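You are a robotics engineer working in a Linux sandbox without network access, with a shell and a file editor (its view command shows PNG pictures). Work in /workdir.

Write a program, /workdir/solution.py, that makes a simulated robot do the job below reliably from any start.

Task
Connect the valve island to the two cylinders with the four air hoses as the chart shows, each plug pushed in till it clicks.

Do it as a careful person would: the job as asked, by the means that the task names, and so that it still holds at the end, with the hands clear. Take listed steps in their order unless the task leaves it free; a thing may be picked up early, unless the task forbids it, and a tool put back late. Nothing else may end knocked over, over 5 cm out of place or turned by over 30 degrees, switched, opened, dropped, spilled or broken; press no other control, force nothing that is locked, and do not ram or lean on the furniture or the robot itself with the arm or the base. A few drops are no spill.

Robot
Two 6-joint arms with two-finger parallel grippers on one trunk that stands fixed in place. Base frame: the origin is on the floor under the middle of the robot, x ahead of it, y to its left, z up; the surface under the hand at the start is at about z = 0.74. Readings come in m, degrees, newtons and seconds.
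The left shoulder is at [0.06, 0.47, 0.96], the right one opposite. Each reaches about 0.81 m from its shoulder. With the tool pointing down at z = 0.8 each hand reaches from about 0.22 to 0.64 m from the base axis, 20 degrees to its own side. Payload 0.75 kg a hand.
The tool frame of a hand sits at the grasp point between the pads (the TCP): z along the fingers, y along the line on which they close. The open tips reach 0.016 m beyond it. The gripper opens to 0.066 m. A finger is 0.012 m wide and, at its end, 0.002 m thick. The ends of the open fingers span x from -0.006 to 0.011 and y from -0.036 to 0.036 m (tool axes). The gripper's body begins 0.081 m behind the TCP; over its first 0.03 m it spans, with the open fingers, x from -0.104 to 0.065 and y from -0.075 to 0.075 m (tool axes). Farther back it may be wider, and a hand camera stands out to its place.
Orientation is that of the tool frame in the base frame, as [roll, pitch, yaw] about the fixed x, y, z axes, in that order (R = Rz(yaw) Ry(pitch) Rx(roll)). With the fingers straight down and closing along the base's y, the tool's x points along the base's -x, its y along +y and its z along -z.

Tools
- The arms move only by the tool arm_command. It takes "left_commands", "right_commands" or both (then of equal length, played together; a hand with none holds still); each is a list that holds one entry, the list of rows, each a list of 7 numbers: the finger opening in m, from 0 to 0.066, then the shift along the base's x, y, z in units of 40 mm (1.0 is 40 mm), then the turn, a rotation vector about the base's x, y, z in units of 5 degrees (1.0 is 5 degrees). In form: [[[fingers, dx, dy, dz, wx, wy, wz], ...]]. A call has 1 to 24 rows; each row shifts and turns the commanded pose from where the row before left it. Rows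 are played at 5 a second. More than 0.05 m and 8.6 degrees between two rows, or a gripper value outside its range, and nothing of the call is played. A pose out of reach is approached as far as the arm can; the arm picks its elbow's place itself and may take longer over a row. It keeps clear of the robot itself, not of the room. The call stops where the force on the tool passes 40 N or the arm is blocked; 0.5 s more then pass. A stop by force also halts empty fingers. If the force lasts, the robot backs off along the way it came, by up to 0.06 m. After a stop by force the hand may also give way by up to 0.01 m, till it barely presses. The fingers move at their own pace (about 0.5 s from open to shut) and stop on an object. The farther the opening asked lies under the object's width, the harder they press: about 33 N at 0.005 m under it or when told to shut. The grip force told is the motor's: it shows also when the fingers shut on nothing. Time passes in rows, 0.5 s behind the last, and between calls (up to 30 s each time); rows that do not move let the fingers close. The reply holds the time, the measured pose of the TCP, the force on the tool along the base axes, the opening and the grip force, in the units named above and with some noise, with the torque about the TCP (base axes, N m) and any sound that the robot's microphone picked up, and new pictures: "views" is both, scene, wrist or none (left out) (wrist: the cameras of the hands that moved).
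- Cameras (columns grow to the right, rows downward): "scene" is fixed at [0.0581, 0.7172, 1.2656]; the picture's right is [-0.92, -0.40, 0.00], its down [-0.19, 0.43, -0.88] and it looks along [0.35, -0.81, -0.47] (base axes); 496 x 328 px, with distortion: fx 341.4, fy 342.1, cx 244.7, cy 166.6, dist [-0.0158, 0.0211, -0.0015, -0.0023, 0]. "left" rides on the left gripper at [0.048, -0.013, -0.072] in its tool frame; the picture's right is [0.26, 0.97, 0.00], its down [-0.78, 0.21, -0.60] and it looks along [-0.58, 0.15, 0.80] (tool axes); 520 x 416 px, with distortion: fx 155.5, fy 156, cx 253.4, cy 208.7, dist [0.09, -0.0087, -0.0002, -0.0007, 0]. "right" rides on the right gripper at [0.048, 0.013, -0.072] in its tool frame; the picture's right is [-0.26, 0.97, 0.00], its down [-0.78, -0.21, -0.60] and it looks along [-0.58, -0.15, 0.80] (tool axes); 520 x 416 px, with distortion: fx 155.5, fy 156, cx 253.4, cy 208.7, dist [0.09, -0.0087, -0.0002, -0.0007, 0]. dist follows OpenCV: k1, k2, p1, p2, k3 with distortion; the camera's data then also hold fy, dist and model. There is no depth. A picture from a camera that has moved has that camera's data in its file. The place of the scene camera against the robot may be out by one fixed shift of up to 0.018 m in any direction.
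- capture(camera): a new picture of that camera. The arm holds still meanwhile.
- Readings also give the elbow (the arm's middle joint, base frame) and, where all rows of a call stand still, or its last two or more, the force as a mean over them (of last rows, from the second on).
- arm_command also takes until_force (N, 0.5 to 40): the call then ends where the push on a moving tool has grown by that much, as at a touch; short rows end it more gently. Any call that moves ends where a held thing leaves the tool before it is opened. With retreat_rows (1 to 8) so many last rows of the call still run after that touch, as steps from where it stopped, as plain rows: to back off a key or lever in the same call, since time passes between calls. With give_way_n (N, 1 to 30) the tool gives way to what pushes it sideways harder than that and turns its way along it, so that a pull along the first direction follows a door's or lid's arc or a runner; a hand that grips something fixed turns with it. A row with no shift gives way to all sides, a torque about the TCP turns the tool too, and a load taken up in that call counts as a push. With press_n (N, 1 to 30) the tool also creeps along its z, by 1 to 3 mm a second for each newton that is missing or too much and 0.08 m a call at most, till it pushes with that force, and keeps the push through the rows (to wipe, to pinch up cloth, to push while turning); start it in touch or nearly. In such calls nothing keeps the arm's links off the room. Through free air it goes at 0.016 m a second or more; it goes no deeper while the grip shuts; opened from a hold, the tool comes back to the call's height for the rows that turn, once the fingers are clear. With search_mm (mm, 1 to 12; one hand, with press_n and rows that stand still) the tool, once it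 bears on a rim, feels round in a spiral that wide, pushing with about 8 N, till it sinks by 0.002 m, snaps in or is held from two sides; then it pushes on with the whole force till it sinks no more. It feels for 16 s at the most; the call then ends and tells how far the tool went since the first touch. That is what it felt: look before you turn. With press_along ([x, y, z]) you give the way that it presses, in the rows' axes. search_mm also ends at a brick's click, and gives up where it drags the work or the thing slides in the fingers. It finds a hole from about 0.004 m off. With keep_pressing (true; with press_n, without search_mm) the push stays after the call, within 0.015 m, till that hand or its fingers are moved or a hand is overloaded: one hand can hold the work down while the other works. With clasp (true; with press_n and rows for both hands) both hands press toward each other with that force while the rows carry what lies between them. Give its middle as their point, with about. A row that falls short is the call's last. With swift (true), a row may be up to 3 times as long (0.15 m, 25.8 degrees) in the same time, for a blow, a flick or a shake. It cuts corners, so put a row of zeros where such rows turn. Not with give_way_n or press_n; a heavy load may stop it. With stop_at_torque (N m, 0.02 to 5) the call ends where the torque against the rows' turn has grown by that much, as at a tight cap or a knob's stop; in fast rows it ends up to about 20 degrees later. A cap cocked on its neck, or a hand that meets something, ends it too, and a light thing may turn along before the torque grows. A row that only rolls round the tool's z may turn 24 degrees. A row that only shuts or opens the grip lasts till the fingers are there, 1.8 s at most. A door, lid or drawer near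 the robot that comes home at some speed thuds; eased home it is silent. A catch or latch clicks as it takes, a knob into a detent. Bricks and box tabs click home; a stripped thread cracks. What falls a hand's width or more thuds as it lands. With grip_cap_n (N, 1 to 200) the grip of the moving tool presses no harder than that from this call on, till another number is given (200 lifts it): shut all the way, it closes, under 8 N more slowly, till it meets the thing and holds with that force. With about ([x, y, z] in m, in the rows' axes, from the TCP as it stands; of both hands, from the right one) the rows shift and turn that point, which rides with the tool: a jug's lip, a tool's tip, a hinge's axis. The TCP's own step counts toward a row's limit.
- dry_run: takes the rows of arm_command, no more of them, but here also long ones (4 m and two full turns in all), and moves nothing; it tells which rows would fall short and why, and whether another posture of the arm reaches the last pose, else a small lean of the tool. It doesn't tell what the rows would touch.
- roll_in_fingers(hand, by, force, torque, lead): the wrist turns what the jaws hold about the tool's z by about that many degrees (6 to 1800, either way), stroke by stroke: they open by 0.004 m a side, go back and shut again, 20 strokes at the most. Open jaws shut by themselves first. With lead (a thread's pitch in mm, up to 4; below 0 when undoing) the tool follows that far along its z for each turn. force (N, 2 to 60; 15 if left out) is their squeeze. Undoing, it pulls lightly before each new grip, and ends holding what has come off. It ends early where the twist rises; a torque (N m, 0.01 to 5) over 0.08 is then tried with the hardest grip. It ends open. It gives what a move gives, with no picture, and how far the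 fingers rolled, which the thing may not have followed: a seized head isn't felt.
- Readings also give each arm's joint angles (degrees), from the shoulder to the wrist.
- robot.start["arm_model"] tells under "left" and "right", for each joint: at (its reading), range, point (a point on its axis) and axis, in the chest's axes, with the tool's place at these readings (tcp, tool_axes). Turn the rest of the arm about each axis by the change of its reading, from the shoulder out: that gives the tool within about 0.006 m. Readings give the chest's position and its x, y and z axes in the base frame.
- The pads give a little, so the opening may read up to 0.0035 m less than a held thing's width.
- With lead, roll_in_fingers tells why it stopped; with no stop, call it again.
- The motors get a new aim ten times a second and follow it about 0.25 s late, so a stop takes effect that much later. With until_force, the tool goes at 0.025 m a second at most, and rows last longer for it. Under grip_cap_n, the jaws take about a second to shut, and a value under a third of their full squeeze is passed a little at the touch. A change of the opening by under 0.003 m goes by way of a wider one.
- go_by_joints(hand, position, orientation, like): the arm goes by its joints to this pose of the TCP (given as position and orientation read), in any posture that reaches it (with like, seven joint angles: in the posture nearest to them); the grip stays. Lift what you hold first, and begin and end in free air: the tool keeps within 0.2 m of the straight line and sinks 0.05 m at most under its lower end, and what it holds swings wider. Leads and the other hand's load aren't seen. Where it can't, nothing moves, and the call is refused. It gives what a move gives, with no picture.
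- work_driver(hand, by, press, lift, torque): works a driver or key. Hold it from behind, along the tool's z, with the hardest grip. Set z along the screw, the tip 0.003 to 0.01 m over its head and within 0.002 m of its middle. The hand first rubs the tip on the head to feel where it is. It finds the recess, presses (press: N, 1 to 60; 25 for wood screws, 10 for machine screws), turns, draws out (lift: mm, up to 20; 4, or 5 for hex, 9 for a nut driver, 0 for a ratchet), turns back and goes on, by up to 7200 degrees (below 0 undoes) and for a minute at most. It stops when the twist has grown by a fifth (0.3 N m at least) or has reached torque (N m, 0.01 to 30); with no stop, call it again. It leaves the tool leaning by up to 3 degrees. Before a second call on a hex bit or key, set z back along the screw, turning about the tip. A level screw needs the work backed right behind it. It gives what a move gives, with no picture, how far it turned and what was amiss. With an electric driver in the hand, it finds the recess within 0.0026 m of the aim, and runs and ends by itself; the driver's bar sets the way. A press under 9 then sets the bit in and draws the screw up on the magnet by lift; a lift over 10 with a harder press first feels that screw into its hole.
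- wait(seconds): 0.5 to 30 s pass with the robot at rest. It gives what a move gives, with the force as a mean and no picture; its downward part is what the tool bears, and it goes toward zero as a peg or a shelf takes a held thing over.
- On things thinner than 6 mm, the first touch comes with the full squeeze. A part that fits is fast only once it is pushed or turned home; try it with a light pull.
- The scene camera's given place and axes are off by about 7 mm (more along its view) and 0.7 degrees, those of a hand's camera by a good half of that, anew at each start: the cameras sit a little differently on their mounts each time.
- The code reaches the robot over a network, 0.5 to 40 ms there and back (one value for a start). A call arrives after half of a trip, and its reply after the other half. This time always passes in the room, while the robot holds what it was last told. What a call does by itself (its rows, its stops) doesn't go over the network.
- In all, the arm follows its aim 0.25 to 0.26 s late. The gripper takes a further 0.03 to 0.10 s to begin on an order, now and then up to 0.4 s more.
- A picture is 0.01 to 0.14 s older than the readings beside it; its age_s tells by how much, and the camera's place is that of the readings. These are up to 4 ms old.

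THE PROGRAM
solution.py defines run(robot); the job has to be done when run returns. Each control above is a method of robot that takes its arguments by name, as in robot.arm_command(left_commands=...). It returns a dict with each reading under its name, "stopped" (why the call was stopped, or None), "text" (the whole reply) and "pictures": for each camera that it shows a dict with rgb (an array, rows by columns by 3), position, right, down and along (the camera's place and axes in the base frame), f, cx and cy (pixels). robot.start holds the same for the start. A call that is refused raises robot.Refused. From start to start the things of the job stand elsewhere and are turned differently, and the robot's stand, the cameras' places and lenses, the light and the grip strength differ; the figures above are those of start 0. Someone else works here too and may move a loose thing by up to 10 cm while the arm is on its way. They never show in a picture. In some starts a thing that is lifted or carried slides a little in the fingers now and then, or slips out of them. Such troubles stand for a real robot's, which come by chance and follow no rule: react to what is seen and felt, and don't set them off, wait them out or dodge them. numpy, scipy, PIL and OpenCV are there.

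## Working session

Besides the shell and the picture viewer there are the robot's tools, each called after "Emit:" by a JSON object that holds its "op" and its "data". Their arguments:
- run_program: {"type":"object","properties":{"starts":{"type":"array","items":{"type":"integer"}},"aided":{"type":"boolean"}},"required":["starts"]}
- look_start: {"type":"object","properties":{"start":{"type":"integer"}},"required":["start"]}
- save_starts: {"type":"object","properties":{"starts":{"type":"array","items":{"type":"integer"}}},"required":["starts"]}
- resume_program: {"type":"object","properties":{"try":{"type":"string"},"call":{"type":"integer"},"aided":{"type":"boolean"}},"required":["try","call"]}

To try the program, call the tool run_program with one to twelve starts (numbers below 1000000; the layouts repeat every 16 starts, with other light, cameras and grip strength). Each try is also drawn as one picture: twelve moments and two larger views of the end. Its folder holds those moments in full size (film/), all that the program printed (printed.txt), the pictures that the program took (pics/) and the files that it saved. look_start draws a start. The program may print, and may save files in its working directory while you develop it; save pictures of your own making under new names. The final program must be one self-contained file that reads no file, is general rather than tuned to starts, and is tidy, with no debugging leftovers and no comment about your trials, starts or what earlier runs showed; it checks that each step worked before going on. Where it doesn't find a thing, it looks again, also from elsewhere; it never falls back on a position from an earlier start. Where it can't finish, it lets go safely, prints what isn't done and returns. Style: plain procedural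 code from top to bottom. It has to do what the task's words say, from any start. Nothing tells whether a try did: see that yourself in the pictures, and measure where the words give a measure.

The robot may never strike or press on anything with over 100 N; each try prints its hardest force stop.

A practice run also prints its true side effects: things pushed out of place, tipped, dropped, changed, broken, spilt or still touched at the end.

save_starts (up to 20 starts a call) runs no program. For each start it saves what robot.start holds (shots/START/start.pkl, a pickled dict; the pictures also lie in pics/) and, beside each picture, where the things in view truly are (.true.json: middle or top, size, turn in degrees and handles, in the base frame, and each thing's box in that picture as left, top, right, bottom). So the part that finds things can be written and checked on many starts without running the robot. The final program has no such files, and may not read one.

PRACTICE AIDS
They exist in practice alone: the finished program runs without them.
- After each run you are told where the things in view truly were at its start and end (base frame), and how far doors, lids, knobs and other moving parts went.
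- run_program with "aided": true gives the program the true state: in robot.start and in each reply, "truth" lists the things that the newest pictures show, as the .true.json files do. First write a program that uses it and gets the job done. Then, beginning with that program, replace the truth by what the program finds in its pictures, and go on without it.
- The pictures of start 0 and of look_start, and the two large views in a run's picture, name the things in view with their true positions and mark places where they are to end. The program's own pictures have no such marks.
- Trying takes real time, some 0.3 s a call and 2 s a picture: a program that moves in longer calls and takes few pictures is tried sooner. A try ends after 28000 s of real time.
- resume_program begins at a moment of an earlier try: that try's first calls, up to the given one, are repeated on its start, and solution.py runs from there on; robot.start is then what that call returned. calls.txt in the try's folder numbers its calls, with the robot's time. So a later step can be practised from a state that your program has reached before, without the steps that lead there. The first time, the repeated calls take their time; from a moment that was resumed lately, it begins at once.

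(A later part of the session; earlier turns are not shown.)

View /workdir/v/s9.png

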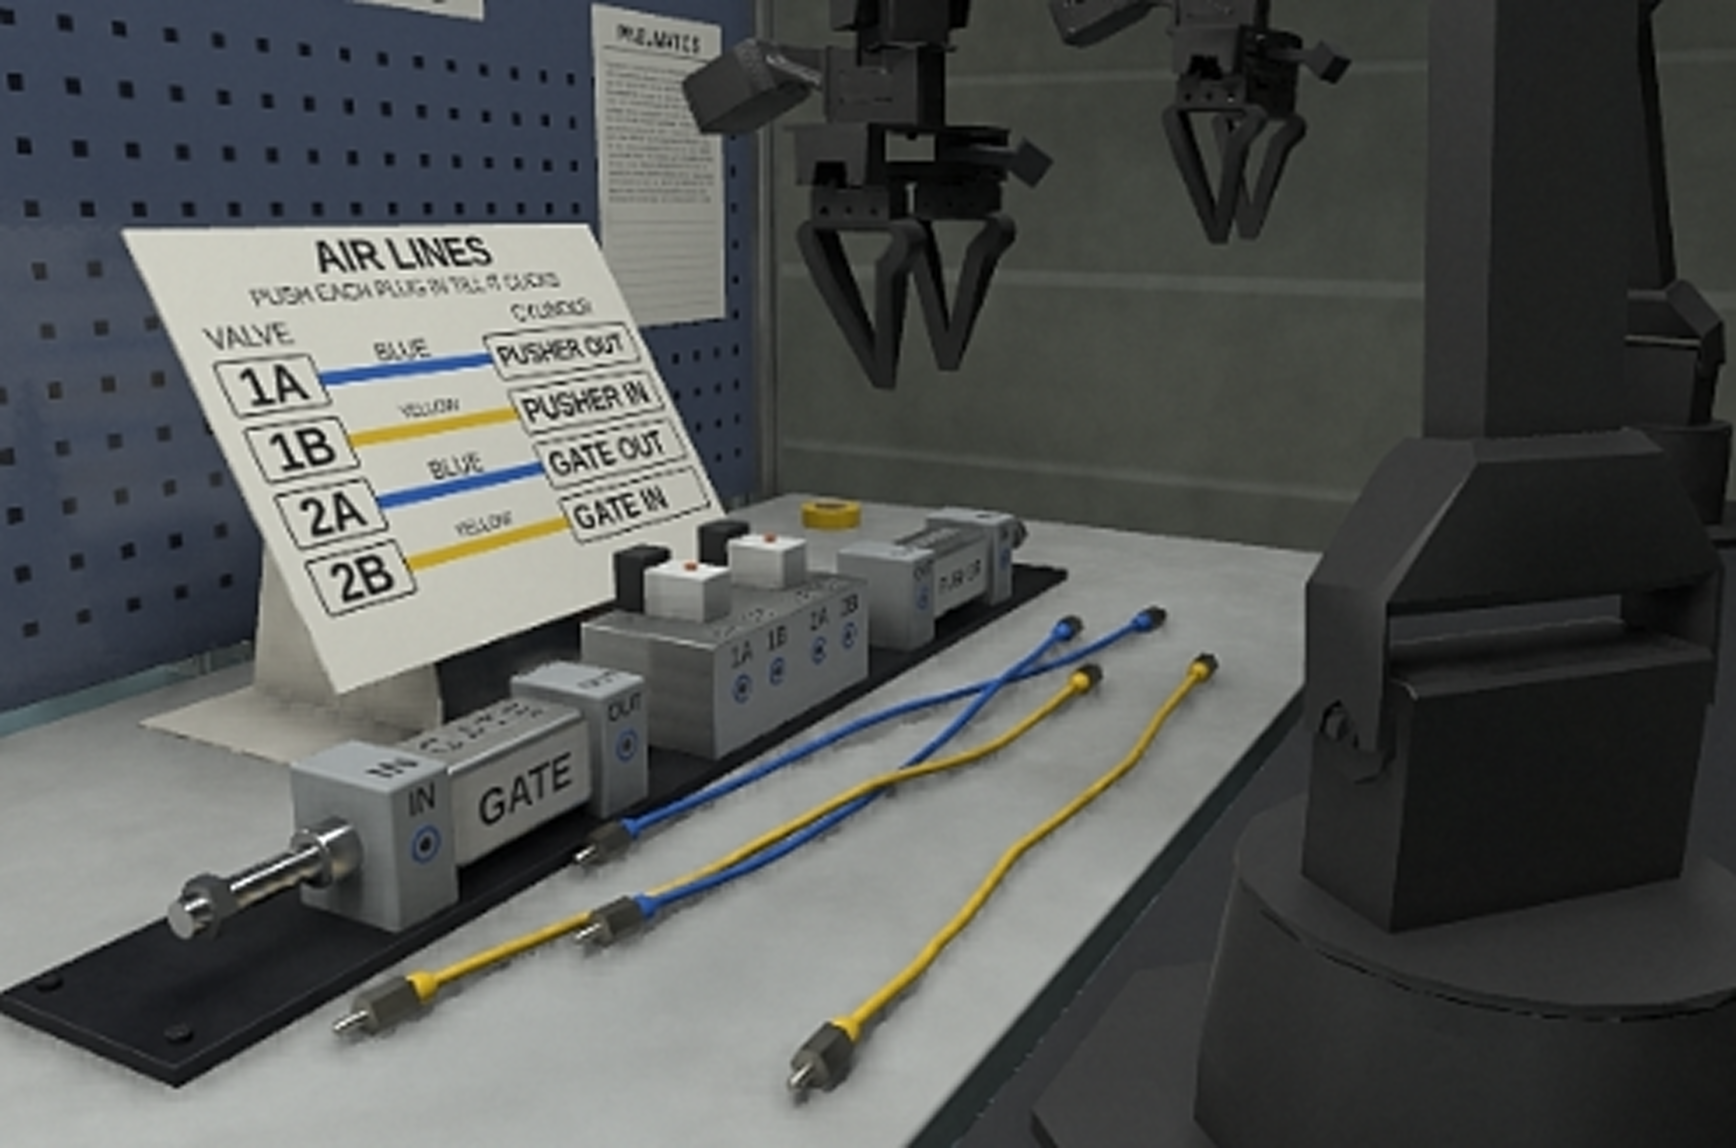

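View /workdir/v/w9.png

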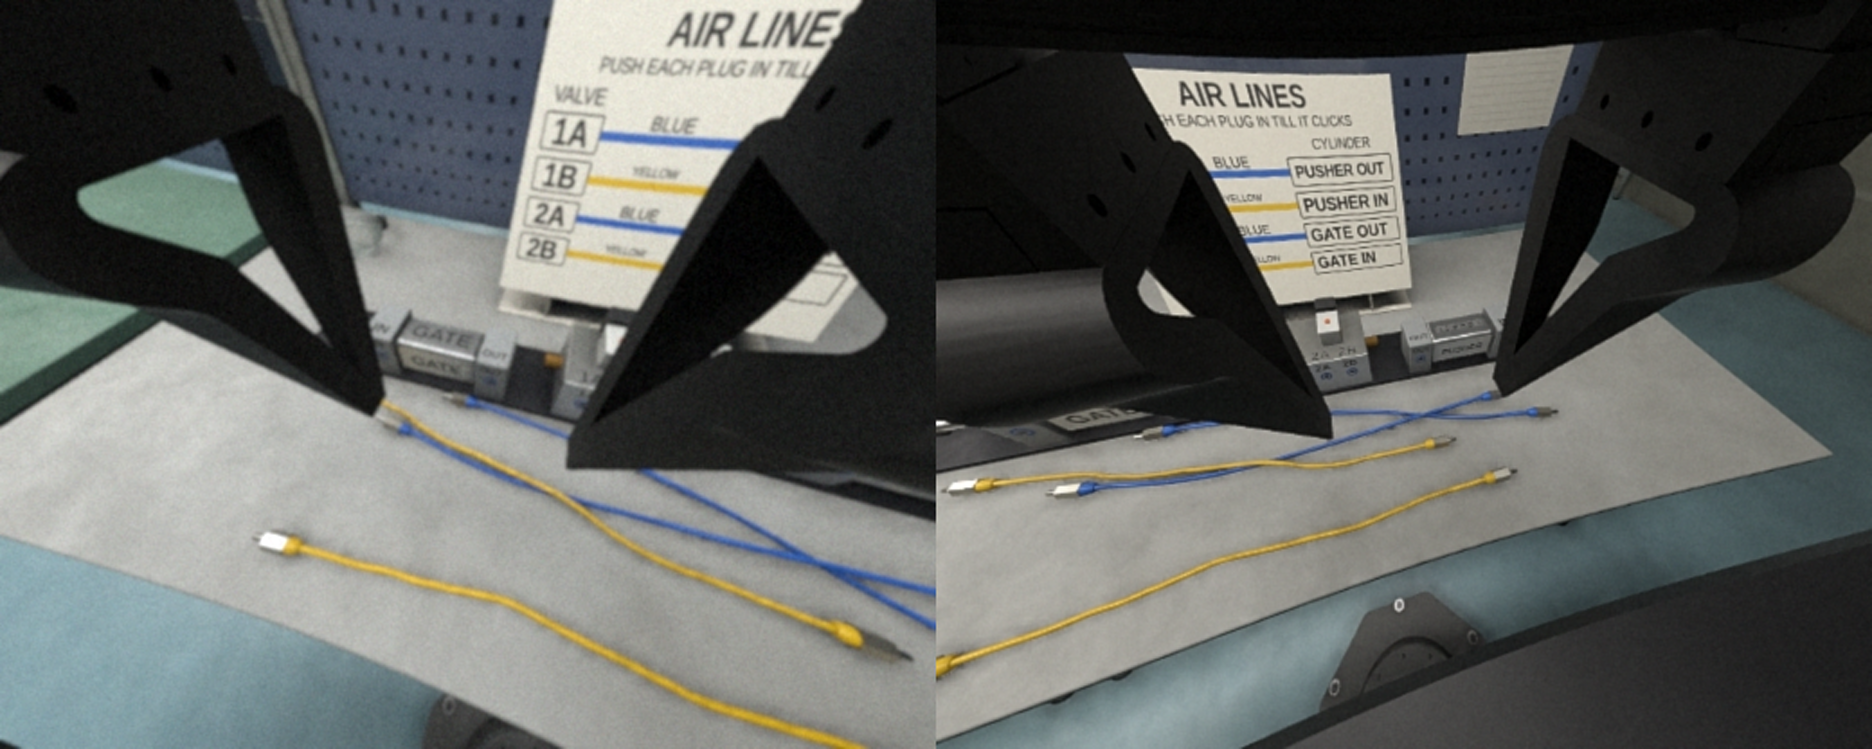

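```bash
mkdir -p /workdir/dev; cd /workdir; cat > dev/lib0.py <<'EOF'
import numpy as np, cv2, pickle, time
from scipy.spatial.transform import Rotation as Rot
LOG=[]
CMD={}
ST={}
def pose(r,h):
    return np.array(r[h+'_position']), Rot.from_euler('xyz',r[h+'_orientation'],degrees=True).as_matrix()
def note(r,tag=''):
    ST['r']=r
    d={k:v for k,v in r.items()}
    d['tag']=tag
    d['cmd']={h:(CMD[h][0].copy(),CMD[h][1].copy(),CMD[h][2]) for h in CMD}
    LOG.append(d)
    return r
def init(robot):
    ST['robot']=robot
    for h in ('left','right'):
        p,R=pose(robot.start,h); CMD[h]=[p,R,0.066 if robot.start[h+'_grip_width']>0.06 else 0.0]
    note(robot.start,'start')
def save():
    pickle.dump(LOG,open('log.pkl','wb'))
DOWN=np.diag([-1.,1,-1])
def Rx(a): return Rot.from_euler('x',a,degrees=True).as_matrix()
def Ry(a): return Rot.from_euler('y',a,degrees=True).as_matrix()
def Rz(a): return Rot.from_euler('z',a,degrees=True).as_matrix()
def ori(yaw=0,tilt=0,roll=0):
    return Rz(yaw)@Rx(roll)@Ry(-tilt)@DOWN
def move(goals,step=0.03,turn=7,still=2,tag='',**kw):
    robot=ST['robot']
    n=1; D={}
    for h,(p,R,g) in goals.items():
        p=CMD[h][0] if p is None else np.array(p,float); R=CMD[h][1] if R is None else R; g=CMD[h][2] if g is None else g
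        dp=p-CMD[h][0]; w=np.degrees(Rot.from_matrix(R@CMD[h][1].T).as_rotvec())
        n=max(n,int(np.ceil(np.linalg.norm(dp)/step)),int(np.ceil(np.linalg.norm(w)/turn)))
        D[h]=(dp,w,g); CMD[h]=[p,R,g]
    rows={h:[[g]+list(dp/n/0.04)+list(w/n/5)]*n+[[g,0,0,0,0,0,0]]*still for h,(dp,w,g) in D.items()}
    for i in range(0,n+still,24):
        r=robot.arm_command(**{h+'_commands':[[[float(x) for x in row] for row in rows[h][i:i+24]]] for h in rows},**kw)
        if r['stopped']: break
    note(r,tag)
    for h in goals:
        p,R=pose(r,h)
        print(tag,h,'t',r['time_s'],'cmd',np.round(CMD[h][0],4),'err mm',np.round((p-CMD[h][0])*1000,1),'rot',np.round(np.degrees(Rot.from_matrix(R@CMD[h][1].T).as_rotvec()),1),'F',r[h+'_contact_force'],'w',r[h+'_grip_width'],'q',r[h+'_joint angles'],r['stopped'] or '')
    return r
def cap(c,tag=''):
    r=ST['robot'].capture(camera=c)
    return note(r,tag)
EOF
cat > dev/e1.py <<'EOF'
def run(robot):
    init(robot)
    try:
        print([m for m in dir(robot) if not m.startswith('_')])
        r=move({'left':(None,None,None)},tag='still'); print(r['text'])
        r=move({'left':(None,None,None)},tag='still')
        r=cap('left'); print(r['text'], r.keys())
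        move({'left':([0.33,0.25,0.98],ori(0,0),0.0),'right':([0.33,-0.25,0.98],ori(0,0),0.0)},tag='a',views='wrist')
        move({'left':([0.33,0.25,0.98],ori(0,-25),0.066),'right':([0.33,-0.25,0.98],ori(0,-25),0.066)},tag='b',views='wrist')
        move({'left':([0.42,0.28,0.86],ori(0,10),0.066),'right':([0.42,-0.28,0.86],ori(0,10),0.066)},tag='c',views='wrist')
        move({'left':([0.45,0.28,0.82],ori(0,20),0.066),'right':([0.45,-0.28,0.82],ori(0,20),0.066)},tag='d',views='wrist')
        move({'left':([0.45,0.17,0.82],ori(0,20),0.066),'right':([0.45,-0.17,0.82],ori(0,20),0.066)},tag='e',views='wrist')
        move({'right':([0.35,-0.3,0.9],ori(0,20),0.066)},tag='f')
        move({'left':([0.45,0.08,0.82],ori(0,25,-10),0.066)},tag='g',views='both')
        move({'left':([0.45,0.0,0.82],ori(0,25,-20),0.066)},tag='h',views='both')
        move({'left':([0.48,0.04,0.81],ori(0,25,-20),0.066)},tag='i',views='both')
        move({'left':([0.35,0.3,0.9],ori(0,20),0.066)},tag='f')
        move({'right':([0.45,-0.08,0.82],ori(0,25,10),0.066)},tag='g',views='wrist')
        move({'right':([0.45,0.0,0.82],ori(0,25,20),0.066)},tag='h',views='wrist')
        move({'right':([0.35,-0.3,0.9],ori(0,20),0.066)},tag='f')
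        move({'left':([0.324,0.318,0.85],ori(90,0),0.066),'right':([0.26,-0.285,0.85],ori(-90,0),0.066)},tag='j',views='both')
        move({'left':([0.324,0.318,0.79],ori(110,20),0.066),'right':([0.26,-0.285,0.79],ori(-90,20),0.066)},tag='k',views='both')
    finally:
        save()
EOF
cat dev/lib0.py dev/e1.py > solution.py
```

```text
(no output)
```

Emit:
{"op": "run_program", "data": {"starts": [0], "aided": true}}

```text
start 0: the program ran to its end; ended at 34 s after 18 calls; force stops 0; side effects: none; picture: runs/003_start0/film.png
truly, at the start (base frame, m): blue hose middle [0.417, -0.058, 0.744]; hose plug middle [0.418, 0.232, 0.748], turned 0.0 degrees; hose plug middle [0.417, -0.348, 0.748], turned 180.0 degrees; yellow hose middle [0.346, 0.045, 0.748]; hose plug middle [0.324, 0.318, 0.748], turned 20.0 degrees; hose plug middle [0.222, -0.194, 0.748], turned 133.0 degrees; blue hose middle [0.355, -0.09, 0.746]; hose plug middle [0.286, 0.19, 0.748], turned 21.0 degrees; hose plug middle [0.37, -0.377, 0.748], turned 171.0 degrees; yellow hose middle [0.301, -0.003, 0.744]; hose plug middle [0.384, 0.274, 0.748], turned -14.0 degrees; hose plug middle [0.26, -0.285, 0.748], turned -177.0 degrees; air line chart middle [0.726, 0.056, 0.898], turned -97.0 degrees
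truly, at the end (base frame, m): blue hose middle [0.417, -0.058, 0.744]; hose plug middle [0.418, 0.232, 0.748], turned 0.0 degrees; hose plug middle [0.417, -0.348, 0.748], turned 180.0 degrees; yellow hose middle [0.346, 0.045, 0.748]; hose plug middle [0.324, 0.318, 0.748], turned 20.0 degrees; hose plug middle [0.222, -0.194, 0.748], turned 133.0 degrees; blue hose middle [0.355, -0.09, 0.746]; hose plug middle [0.286, 0.19, 0.748], turned 21.0 degrees; yellow hose middle [0.301, -0.003, 0.744]; hose plug middle [0.384, 0.274, 0.748], turned -14.0 degrees; hose plug middle [0.26, -0.285, 0.748], turned -177.0 degrees
 9.2 cmd [0.45 0.28 0.82] err mm [ 0.  -0.4  5.7] rot [-0.8 -0.3 -0.3] F [0.9, 0.0, 2.9] w 0.0659 q [30.3, 19.6, 0.0, 114.7, -19.6, 29.1, 45.9] 
d right t 9.2 cmd [ 0.45 -0.28  0.82] err mm [-0.7  1.   5.2] rot [ 0.7 -0.   0.1] F [0.7, 0.3, 2.8] w 0.0659 q [30.5, 19.8, 0.0, 114.5, -19.4, 29.5, 46.0] 
e left t 11.0 cmd [0.45 0.17 0.82] err mm [-3.3  2.3  1.4] rot [-0.4  0.1 -0.5] F [-5.6, 4.8, 1.2] w 0.0659 q [42.9, 29.1, 0.0, 98.7, -20.9, 38.9, 57.2] 
e right t 11.0 cmd [ 0.45 -0.17  0.82] err mm [-4.3 -2.7  0. ] rot [0.4 0.1 0.3] F [-6.0, -4.8, 0.4] w 0.0659 q [43.0, 29.2, 0.0, 98.9, -21.1, 38.8, 57.7] 
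f right t 13.3 cmd [ 0.35 -0.3   0.9 ] err mm [-0.4  0.2  0.3] rot [0.4 0.1 0.2] F [5.3, 5.4, -1.9] w 0.0659 q [37.3, -4.6, 0.0, 130.4, -18.4, 39.3, 49.8] 
g left t 15.0 cmd [0.45 0.08 0.82] err mm [-3.6  4.7 -0.4] rot [ 0.2  0.3 -0.1] F [-5.4, 6.7, 2.0] w 0.0659 q [49.5, 35.0, 0.0, 90.1, -23.0, 33.5, 68.4] 
h left t 16.6 cmd [0.45 0.   0.82] err mm [-3.6  4.  -2.3] rot [0.4 0.1 0. ] F [-6.2, 7.1, 2.1] w 0.0659 q [53.3, 42.6, 0.0, 77.8, -17.8, 30.8, 70.7] 
i left t 17.9 cmd [0.48 0.04 0.81] err mm [-28.8 -23.6  -2.7] rot [-0.6  0.6 -2.3] F [-2.0, -8.4, 3.4] w 0.0654 q [51.2, 42.2, 0.0, 81.0, -13.2, 26.4, 63.9] 
f left t 21.0 cmd [0.35 0.3  0.9 ] err mm [-0.5 -1.8  1.6] rot [-0.6  0.3 -0. ] F [5.2, -4.5, -1.7] w 0.0659 q [37.4, -4.6, 0.0, 130.0, -18.0, 39.8, 49.9] 
g right t 23.8 cmd [ 0.45 -0.08  0.82] err mm [-3.9 -5.1 -1.4] rot [-0.1  0.   0.3] F [-5.9, -7.4, 1.6] w 0.0659 q [49.4, 35.0, 0.0, 90.6, -23.6, 32.8, 68.8] 
h right t 25.3 cmd [0.45 0.   0.82] err mm [-2.8 -6.2 -2.5] rot [-0.3  0.4 -0.2] F [-6.0, -6.9, 3.6] w 0.0659 q [53.0, 42.5, 0.0, 78.1, -17.2, 30.6, 70.2] 
f right t 28.4 cmd [ 0.35 -0.3   0.9 ] err mm [-1.   0.   0.2] rot [0.2 0.2 0.4] F [4.7, 4.6, -2.0] w 0.0659 q [37.3, -4.6, 0.0, 130.4, -18.4, 39.5, 49.6] 
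j left t 32.1 cmd [0.324 0.318 0.85 ] err mm [-1.6 -0.4  5. ] rot [ 1.2 -0.6 -0.2] F [-2.7, 1.5, 1.3] w 0.0659 q [31.0, 4.0, 0.0, 127.9, -1.7, 48.2, 121.9] 
j right t 32.1 cmd [ 0.26  -0.285  0.85 ] err mm [ 0.9 -0.8  6.4] rot [-0.9 -0.8  0.2] F [1.2, -0.2, 3.9] w 0.0659 q [43.4, -1.1, 0.0, 134.2, -1.6, 47.0, 134.3] 
k left t 34.1 cmd [0.324 0.318 0.79 ] err mm [-3.6  1.5  5. ] rot [ 1.3  0.1 -0.3] F [-5.6, 3.5, 1.0] w 0.0659 q [37.7, 22.5, 0.0, 118.6, -13.8, 57.5, 156.6] 
k right t 34.1 cmd [ 0.26  -0.285  0.79 ] err mm [-2.6 -3.6  4.4] rot [-0.8 -0.4 -0.1] F [-2.0, -4.1, 0.5] w 0.0659 q [52.1, 17.8, 0.0, 127.4, -16.3, 52.5, 154.2]
```

```bash
cd /workdir; ls -R runs/003_start0 | head -80; head -c 5000 runs/003_start0/printed.txt; cat runs/003_start0/calls.txt | cut -c1-200
```

```text
runs/003_start0:
calls.txt
film
film.png
log.pkl
pics
printed.txt
solution.py

runs/003_start0/film:
00_0s.png
01_6s.png
02_11s.png
03_11s.png
04_15s.png
05_17s.png
06_18s.png
07_24s.png
08_32s.png
09_32s.png
10_34s.png
11_34s.png

runs/003_start0/pics:
000_left.json
000_left.png
000_right.json
000_right.png
000_scene.json
000_scene.png
003_left.json
003_left.png
004_left.json
004_left.png
004_right.json
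004_right.png
005_left.json
005_left.png
005_right.json
005_right.png
007_left.json
007_left.png
007_right.json
007_right.png
008_left.json
008_left.png
008_right.json
008_right.png
009_left.json
009_left.png
009_right.json
009_right.png
012_left.json
012_left.png
012_scene.json
012_scene.png
013_left.json
013_left.png
013_scene.json
013_scene.png
014_left.json
014_left.png
014_scene.json
014_scene.png
016_right.json
016_right.png
018_right.json
018_right.png
020_left.json
020_left.png
020_right.json
020_right.png
020_scene.json
020_scene.png
021_left.json
021_left.png
021_right.json
021_right.png
021_scene.json
021_scene.png
['Refused', 'start']
still left t 1.1 cmd [0.322  0.1452 1.0086] err mm [0.3 0.4 0. ] rot [ 0.1 -0.1 -0. ] F [0.5, 0.1, 1.7] w 0.0659 q [51.1, 12.3, 0.0, 83.8, -0.2, 84.8, 50.9] 
time_s: 1.1
left_position: [0.3223, 0.1456, 1.0086]
left_orientation: [179.2, -0.4, 179.8]
left_contact_force: [0.5, 0.1, 1.7]
left_mean force: [0.79, -0.43, 0.78]
left_moment: [0.03, 0.09, -0.04]
left_grip_width: 0.0659
left_gripper_force: 0.1
left_joint angles: [51.1, 12.3, 0.0, 83.8, -0.2, 84.8, 50.9]
left_elbow: [0.137, 0.375, 1.2399]
right_position: [0.3231, -0.1411, 1.0091]
right_orientation: [-179.3, -0.5, -179.7]
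right_contact_force: [0.5, 0.3, 1.1]
right_mean force: [0.06, 0.2, 0.16]
right_moment: [-0.05, 0.03, 0.0]
right_grip_width: 0.0659
right_gripper_force: 0.1
right_joint angles: [51.4, 13.0, 0.0, 82.7, 0.0, 85.1, 51.0]
right_elbow: [0.1379, -0.3719, 1.239]
left joints allow a turn about the tool's z of: [220.0, -120.0]
chest position: [-0.0001, 0.0002, 0.9599]
chest axes: [[1.0, 0.0, 0.0], [0.0, 1.0, 0.0], [0.0, 0.0, 1.0]]
still left t 2.3 cmd [0.322  0.1452 1.0086] err mm [ 0.3  0.4 -0.1] rot [ 0.1 -0.1 -0. ] F [0.9, -0.5, 0.5] w 0.0659 q [51.1, 12.3, 0.0, 83.9, -0.2, 84.8, 50.9] 
taken dict_keys(['stopped', 'text', 'taken', 'truth', 'pictures'])
a left t 4.0 cmd [0.33 0.25 0.98] err mm [ 0.1 -0.7 -0.5] rot [ 0.4  0.6 -0. ] F [6.5, -5.8, 1.8] w 0.0 q [39.2, 0.5, 0.0, 104.9, 0.1, 75.3, 39.1] 
a right t 4.0 cmd [ 0.33 -0.25  0.98] err mm [-0.9  0.8 -1.2] rot [-0.2  0.4  0.1] F [6.8, 5.2, 1.1] w 0.0 q [39.3, 0.3, 0.0, 105.5, 0.1, 74.8, 39.2] 
b left t 5.7 cmd [0.33 0.25 0.98] err mm [-2.3  1.   2.2] rot [ 0.  -0.3  0.2] F [-6.2, 3.0, -1.1] w 0.0659 q [31.9, 12.6, 0.0, 92.1, 13.0, 96.5, 31.1] 
b right t 5.7 cmd [ 0.33 -0.25  0.98] err mm [-2.1 -0.6  2. ] rot [ 0.2 -0.  -0.3] F [-6.1, -4.4, -0.9] w 0.0659 q [31.8, 12.7, 0.0, 92.0, 13.2, 96.6, 31.0] 
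c left t 7.9 cmd [0.42 0.28 0.86] err mm [-0.9 -1.3  5.9] rot [-0.6 -0.1 -0.1] F [2.7, -1.2, 2.7] w 0.0659 q [30.3, 14.2, 0.0, 111.3, -6.4, 45.8, 34.3] 
c right t 7.9 cmd [ 0.42 -0.28  0.86] err mm [-1.5  2.9  6.5] rot [ 0.8 -0.2  0.4] F [0.1, 1.2, 3.1] w 0.0659 q [30.5, 14.0, 0.0, 111.4, -6.2, 45.6, 34.1] 
d left t 9.2 cmd [0.45 0.28 0.82] err mm [ 0.  -0.4  5.7] rot [-0.8 -0.3 -0.3] F [0.9, 0.0, 2.9] w 0.0659 q [30.3, 19.6, 0.0, 114.7, -19.6, 29.1, 45.9] 
d right t 9.2 cmd [ 0.45 -0.28  0.82] err mm [-0.7  1.   5.2] rot [ 0.7 -0.   0.1] F [0.7, 0.3, 2.8] w 0.0659 q [30.5, 19.8, 0.0, 114.5, -19.4, 29.5, 46.0] 
e left t 11.0 cmd [0.45 0.17 0.82] err mm [-3.3  2.3  1.4] rot [-0.4  0.1 -0.5] F [-5.6, 4.8, 1.2] w 0.0659 q [42.9, 29.1, 0.0, 98.7, -20.9, 38.9, 57.2] 
e right t 11.0 cmd [ 0.45 -0.17  0.82] err mm [-4.3 -2.7  0. ] rot [0.4 0.1 0.3] F [-6.0, -4.8, 0.4] w 0.0659 q [43.0, 29.2, 0.0, 98.9, -21.1, 38.8, 57.7] 
f right t 13.3 cmd [ 0.35 -0.3   0.9 ] err mm [-0.4  0.2  0.3] rot [0.4 0.1 0.2] F [5.3, 5.4, -1.9] w 0.0659 q [37.3, -4.6, 0.0, 130.4, -18.4, 39.3, 49.8] 
g left t 15.0 cmd [0.45 0.08 0.82] err mm [-3.6  4.7 -0.4] rot [ 0.2  0.3 -0.1] F [-5.4, 6.7, 2.0] w 0.0659 q [49.5, 35.0, 0.0, 90.1, -23.0, 33.5, 68.4] 
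h left t 16.6 cmd [0.45 0.   0.82] err mm [-3.6  4.  -2.3] rot [0.4 0.1 0. ] F [-6.2, 7.1, 2.1] w 0.0659 q [53.3, 42.6, 0.0, 77.8, -17.8, 30.8, 70.7] 
i left t 17.9 cmd [0.48 0.04 0.81] err mm [-28.8 -23.6  -2.7] rot [-0.6  0.6 -2.3] F [-2.0, -8.4, 3.4] w 0.0654 q [51.2, 42.2, 0.0, 81.0, -13.2, 26.4, 63.9] 
f left t 21.0 cmd [0.35 0.3  0.9 ] err mm [-0.5 -1.8  1.6] rot [-0.6  0.3 -0. ] F [5.2, -4.5, -1.7] w 0.0659 q [37.4, -4.6, 0.0, 130.0, -18.0, 39.8, 49.9] 
g right t 23.8 cmd [ 0.45 -0.08  0.82] err mm [-3.9 -5.1 -1.4] rot [-0.1  0.   0.3] F [-5.9, -7.4, 1.6] w 0.0659 q [49.4, 35.0, 0.0, 90.6, -23.6, 32.8, 68.8] 
h right t 25.3 cmd [0.45 0.   0.82] err mm [-2.8 -6.2 -2.5] rot [-0.3  0.4 -0.2] F [-6.0, -6.9, 3.6] w 0.0659 q [53.0, 42.5, 0.0, 78.1, -17.2, 30.6, 70.2] 
f right t 28.4 cmd [ 0.35 -0.3   0.9 ] err mm [-1.   0.   0.2] rot [0.2 0.2 0.4] F [4.7, 4.6, -2.0] w 0.0659 q [37.3, -4.6, 0.0, 130.4, -18.4, 39.5, 49.6] 
j left t 32.1 cmd [0.324 0.318 0.85 ] err mm [-1.6 -0.4  5. ] rot [ 1.2 -0.6 -0.2] F [-2.7, 1.5, 1.3] w 0.0659 q [31.0, 4.0, 0.0, 127.9, -1.7, 48.2, 121.9] 
j right t 32.1 cmd [ 0.26  -0.285  0.85 ] err mm [ 0.9 -0.8  6.4] rot [-0.9 -0.8  0.2] F [1.2, -0.2, 3.9] w 0.0659 q [43.4, -1.1, 0.0, 134.2, -1.6, 47.0, 134.3] 
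k left t 34.1 cmd [0.324 0.318 0.79 ] err mm [-3.6  1.5  5. ] rot [ 1.3  0.1 -0.3] F [-5.6, 3.5, 1.0] w 0.0659 q [37.7, 22.5, 0.0, 118.6, -13.8, 57.5, 156.6] 
k right t 34.1 cmd [ 0.26  -0.285  0.79 ] err mm [-2.6 -3.6  4.4] rot [-0.8 -0.4 -0.1] F [-2.0, -4.1, 0.5] w 0.0659 q [52.1, 17.8, 0.0, 127.4, -16.3, 52.5, 154.2] 
1 1.1 s arm_command
2 2.3 s arm_command
3 2.3 s capture
4 4.0 s arm_command
5 5.7 s arm_command
6 7.9 s arm_command
7 9.2 s arm_command
8 11.0 s arm_command
9 13.3 s arm_command
10 15.0 s arm_command
11 16.6 s arm_command
12 17.9 s arm_command
13 21.0 s arm_command
14 23.8 s arm_command
15 25.3 s arm_command
16 28.4 s arm_command
17 32.1 s arm_command
18 34.1 s arm_command
```

View /workdir/runs/003_start0/film.png

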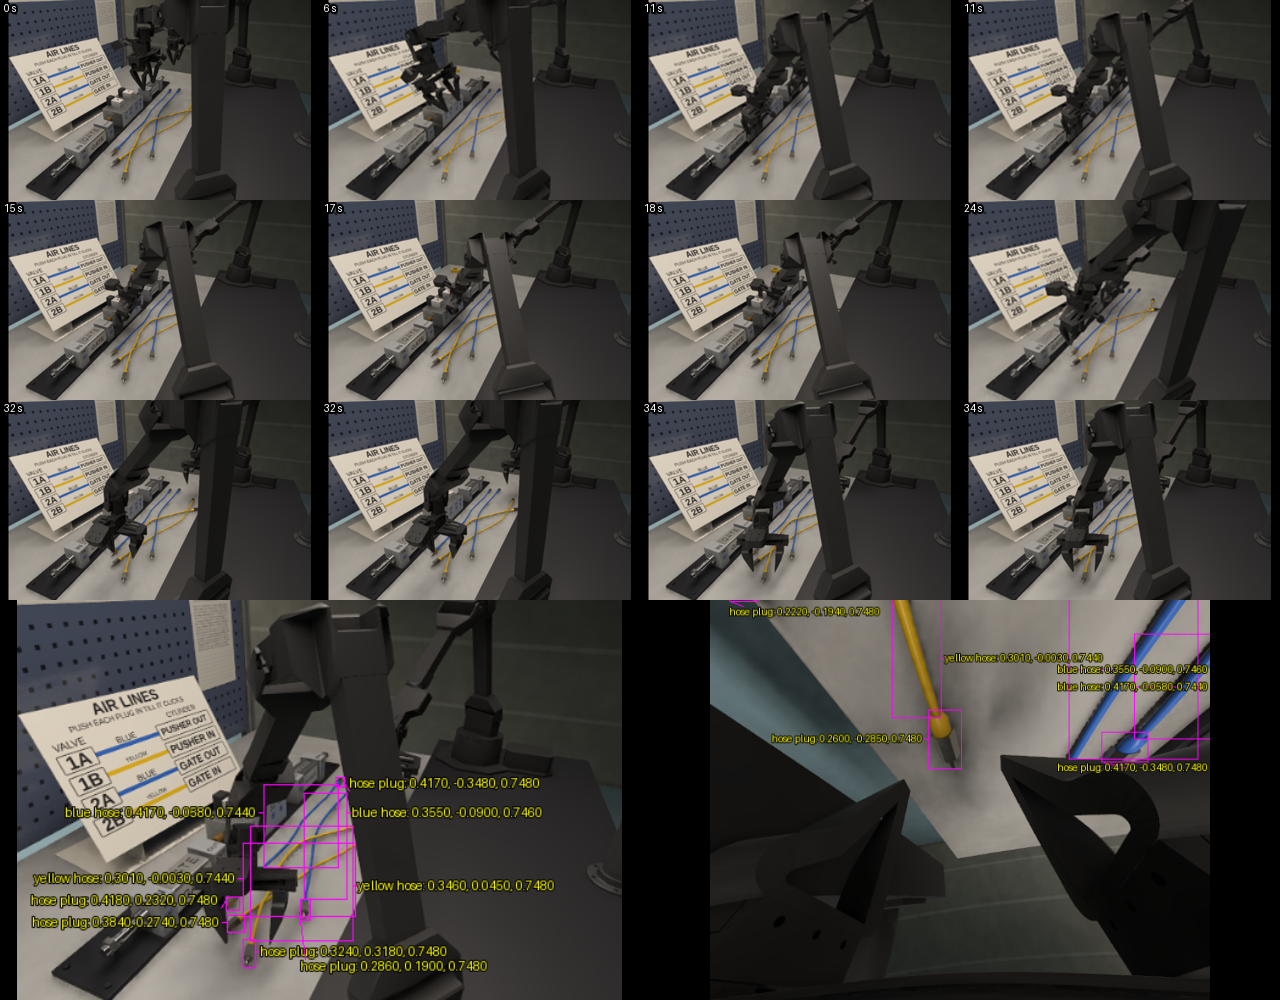

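```bash
cd /workdir; cat > dev/vw.py <<'EOF'
import pickle,cv2,numpy as np,sys,glob
def load(run):
    return pickle.load(open(glob.glob(f'/workdir/runs/{run}*/log.pkl')[0],'rb'))
def pics(L,cams=('left','right')):
    out=[]
    for i,r in enumerate(L):
        for c,p in (r.get('pictures') or {}).items():
            if c in cams: out.append((i,r['tag'],c,p))
    return out
def sheet(ims,cols,name,scale=1.0):
    ims=[cv2.resize(i,None,fx=scale,fy=scale,interpolation=cv2.INTER_CUBIC) if scale!=1 else i for i in ims]
    h=max(i.shape[0] for i in ims); w=max(i.shape[1] for i in ims)
    rows=(len(ims)+cols-1)//cols
    S=np.zeros((rows*h,cols*w,3),np.uint8)
    for k,i in enumerate(ims):
        S[k//cols*h:k//cols*h+i.shape[0],k%cols*w:k%cols*w+i.shape[1]]=i
    cv2.imwrite(name,S)
def lab(p,t,flip=True):
    im=p['rgb'][:,:,::-1]
    if flip: im=im[::-1,::-1]
    im=im.copy(); cv2.putText(im,t,(5,18),0,0.55,(0,255,0),1); return im
if __name__=='__main__':
    L=load(sys.argv[1]); P=pics(L)
    a=int(sys.argv[2]) if len(sys.argv)>2 else 0; b=int(sys.argv[3]) if len(sys.argv)>3 else a+12
    print(len(P))
    sheet([lab(p,f'{k}:{i} {t} {c}') for k,(i,t,c,p) in list(enumerate(P))[a:b]],4,'/workdir/v/sheet.png')
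EOF
python3 dev/vw.py 003 3 15; cp v/sheet.png v/sheet1.png;  python3 dev/vw.py 003 15 27; python3 -c "
import sys; sys.path.insert(0,'dev')
from vw import *
L=load('003'); print(L[12]['text'])"
```

```text
22
22
time_s: 17.9
left_position: [0.4512, 0.0164, 0.8073]
left_orientation: [-157.6, 22.7, -173.0]
left_contact_force: [-2.0, -8.4, 3.4]
left_mean force: [-2.8, -8.87, 4.11]
left_moment: [0.29, 0.25, 0.22]
left_grip_width: 0.0654
left_gripper_force: 0.0
left_joint angles: [51.2, 42.2, 0.0, 81.0, -13.2, 26.4, 63.9]
left_elbow: [0.214, 0.279, 1.1422]
right_position: [0.3492, -0.3005, 0.9]
right_orientation: [179.7, 19.8, -179.9]
right_contact_force: [4.3, 4.2, -2.3]
right_mean force: [4.27, 3.28, -2.17]
right_moment: [0.05, -0.13, 0.03]
right_grip_width: 0.0659
right_gripper_force: 0.1
right_joint angles: [37.2, -4.6, 0.0, 130.5, -18.4, 39.4, 49.8]
right_elbow: [0.0881, -0.449, 1.2639]
left joints allow a turn about the tool's z of: [240.0, -110.0]
chest position: [-0.0003, 0.0001, 0.9599]
chest axes: [[1.0, 0.0, 0.0002], [0.0, 1.0, 0.0001], [-0.0002, -0.0001, 1.0]]
```

View /workdir/v/sheet1.png

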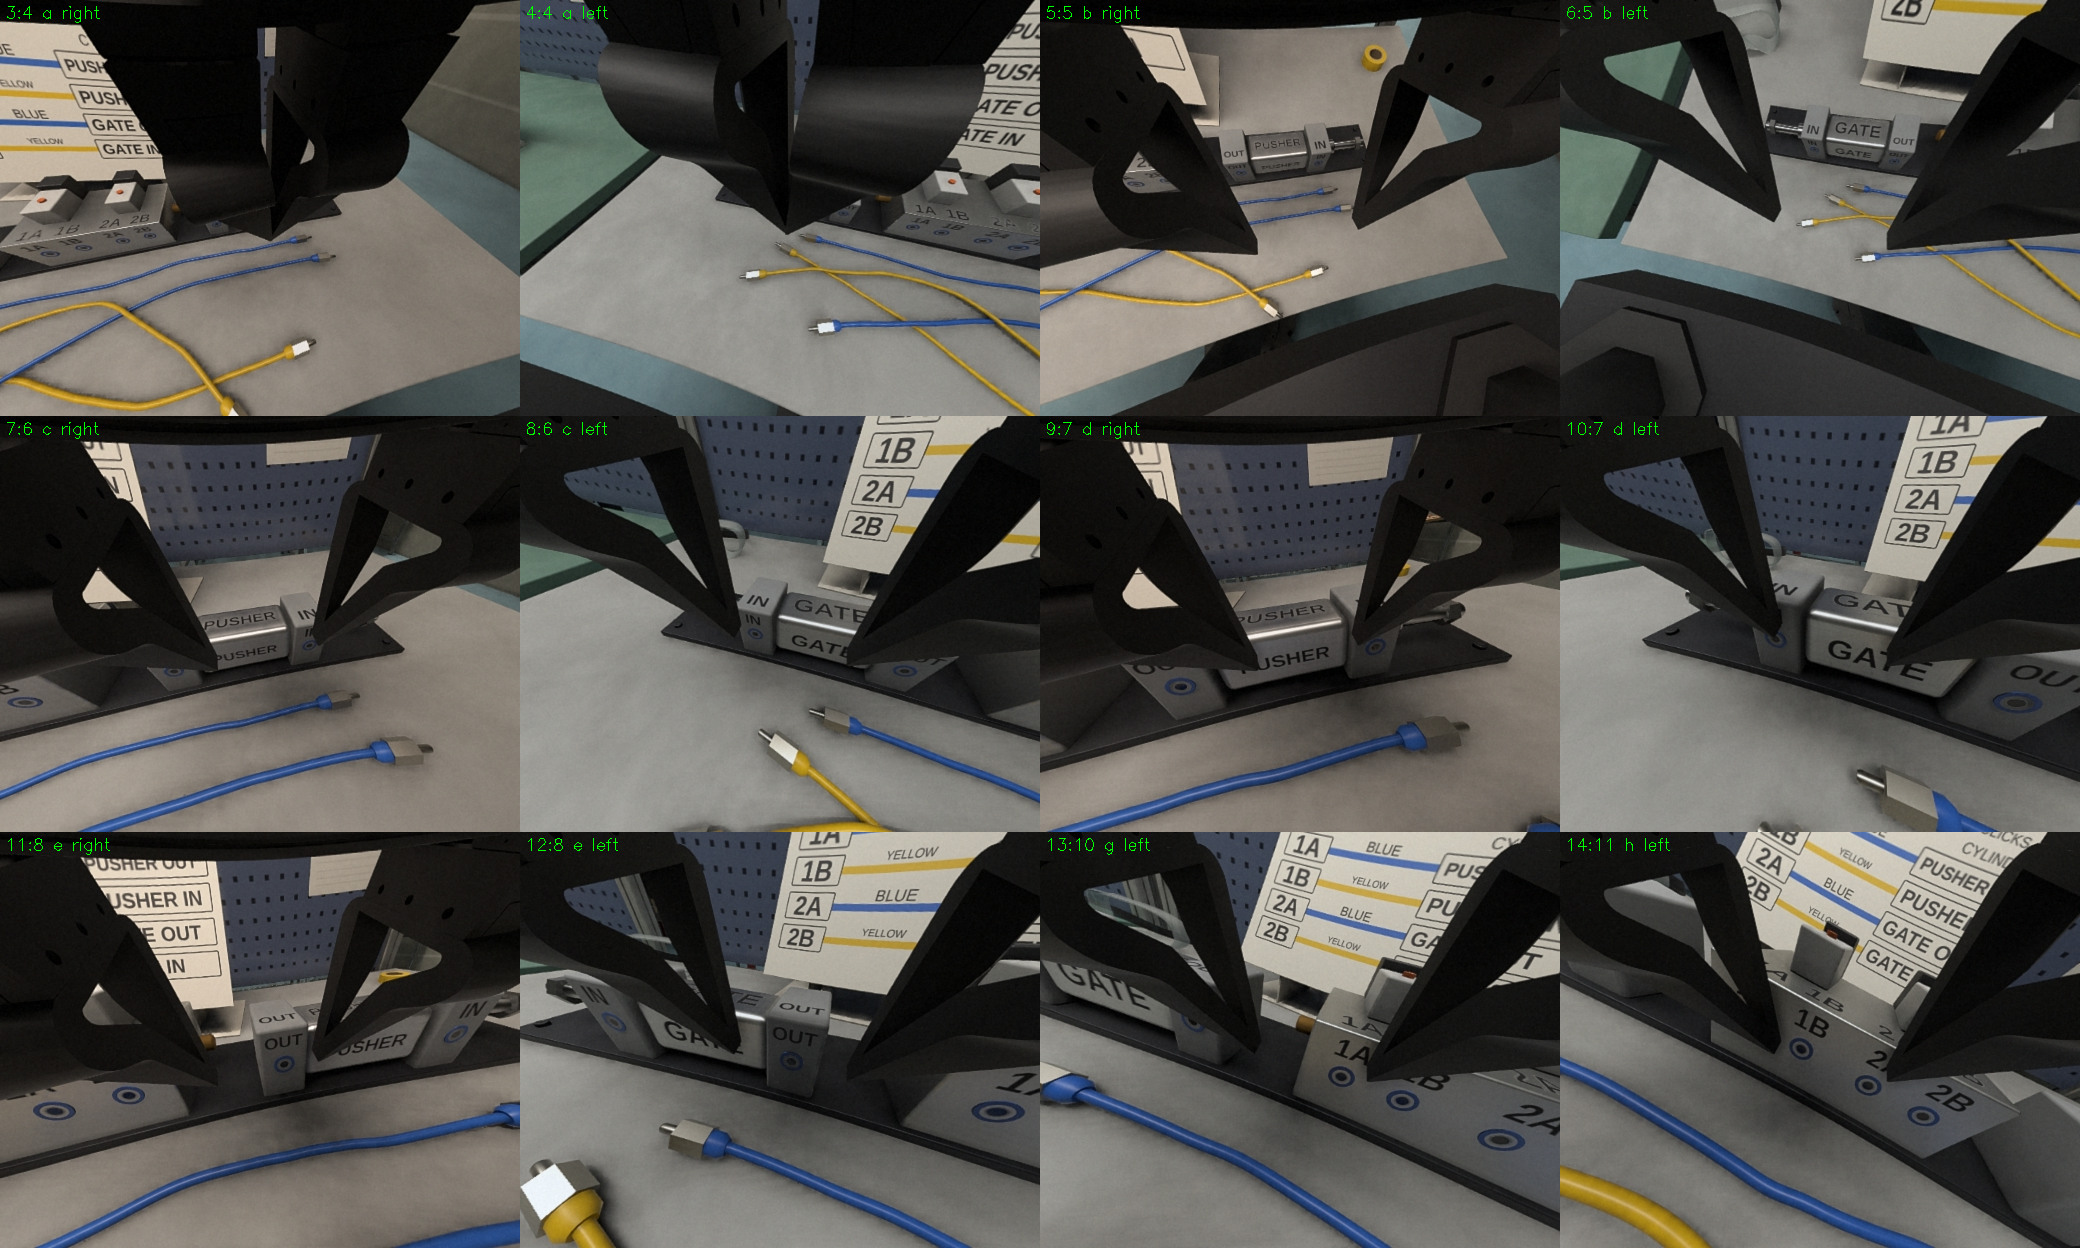

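View /workdir/v/sheet.png

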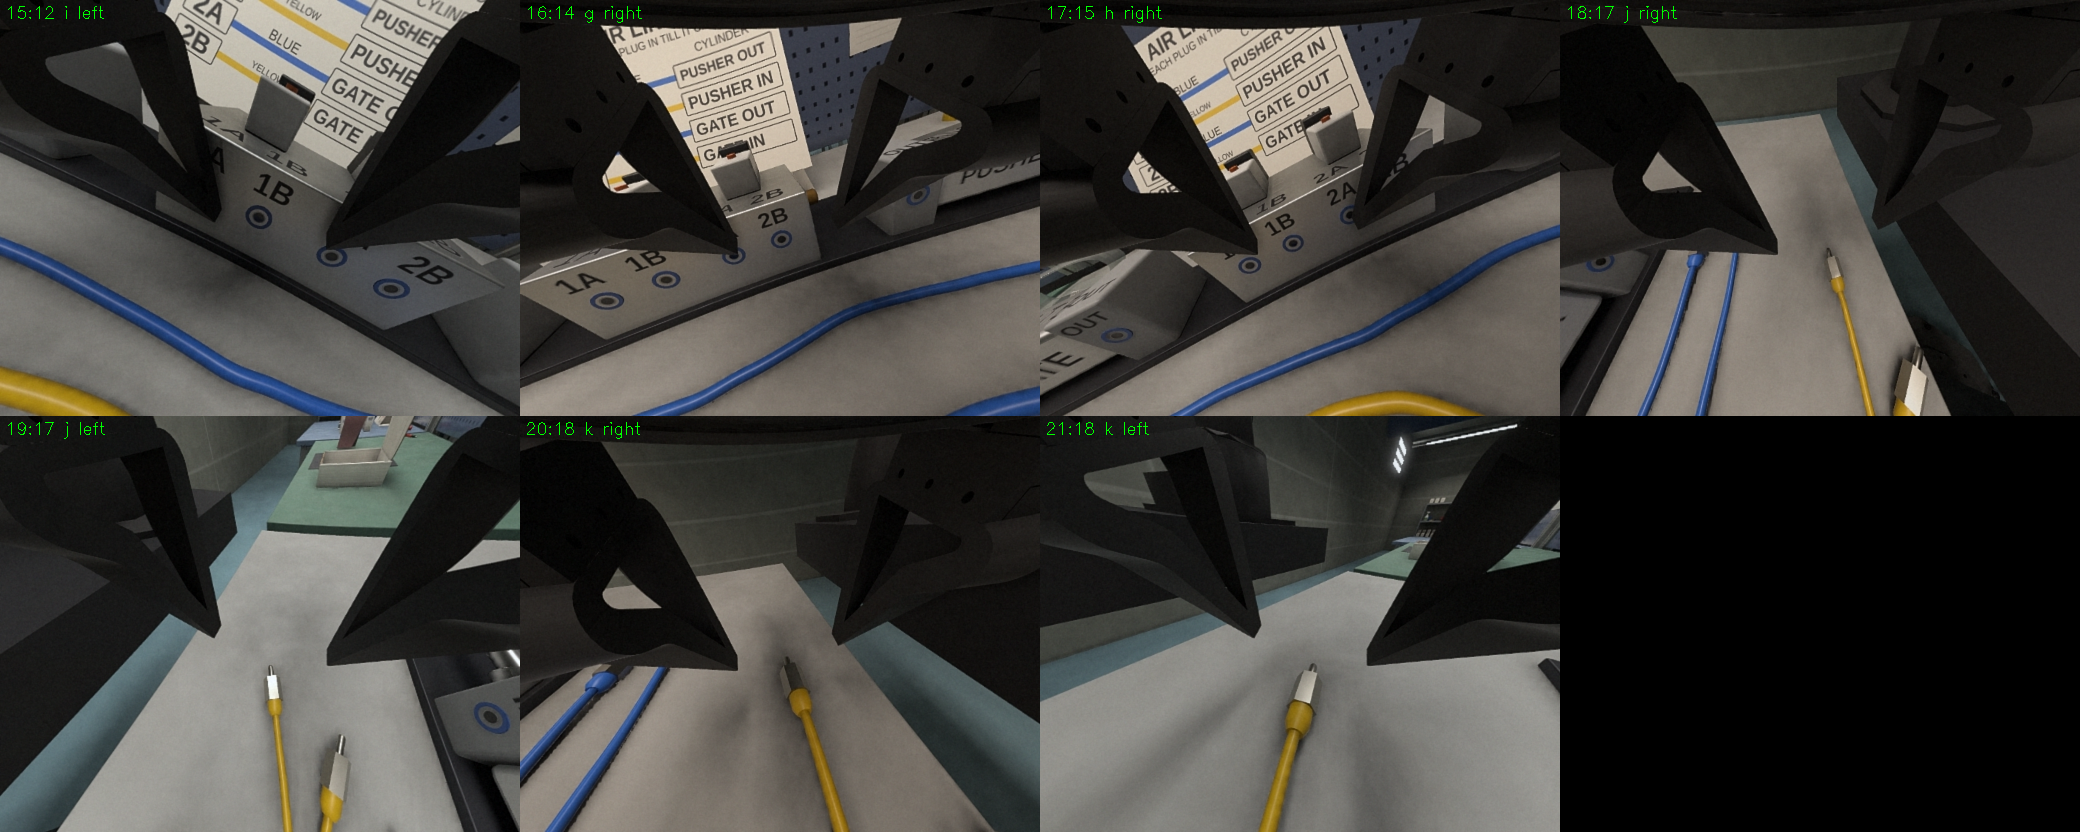

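```bash
cd /workdir; python3 -c "
import sys; sys.path.insert(0,'dev')
from vw import *
L=load('003'); P=pics(L)
def crop(k,x,y,w=100,h=80,s=6):
    im=P[k][3]['rgb'][::-1,::-1,::-1]
    im=cv2.copyMakeBorder(im,100,100,100,100,0)
    return cv2.resize(im[y+100-h//2:y+100+h//2,x+100-w//2:x+100+w//2],None,fx=s,fy=s,interpolation=cv2.INTER_CUBIC)
sheet([crop(15,260,210),crop(15,370,275),crop(12,470,278),crop(10,345,380),crop(9,395,322),crop(12,45,365),crop(21,265,285),crop(19,338,365),crop(18,350,378)],3,'v/z.png')
print(L[3]['truth'][:3])
"
```

```text
[{'name': 'blue hose', 'centre': [0.417, -0.058, 0.744], 'corners': [[0.417, -0.325, 0.748], [0.418, 0.209, 0.748], [0.418, 0.209, 0.748], [0.417, -0.325, 0.748]], 'top_z': 0.748}, {'name': 'hose plug', 'centre': [0.418, 0.232, 0.748], 'size': [0.018, 0.016, 0.048], 'yaw': 0.0, 'tilt': 90, 'foot_top_z': [0.74, 0.756]}, {'name': 'hose plug', 'centre': [0.417, -0.348, 0.748], 'size': [0.018, 0.016, 0.048], 'yaw': 180.0, 'tilt': 90, 'foot_top_z': [0.74, 0.756]}]
```

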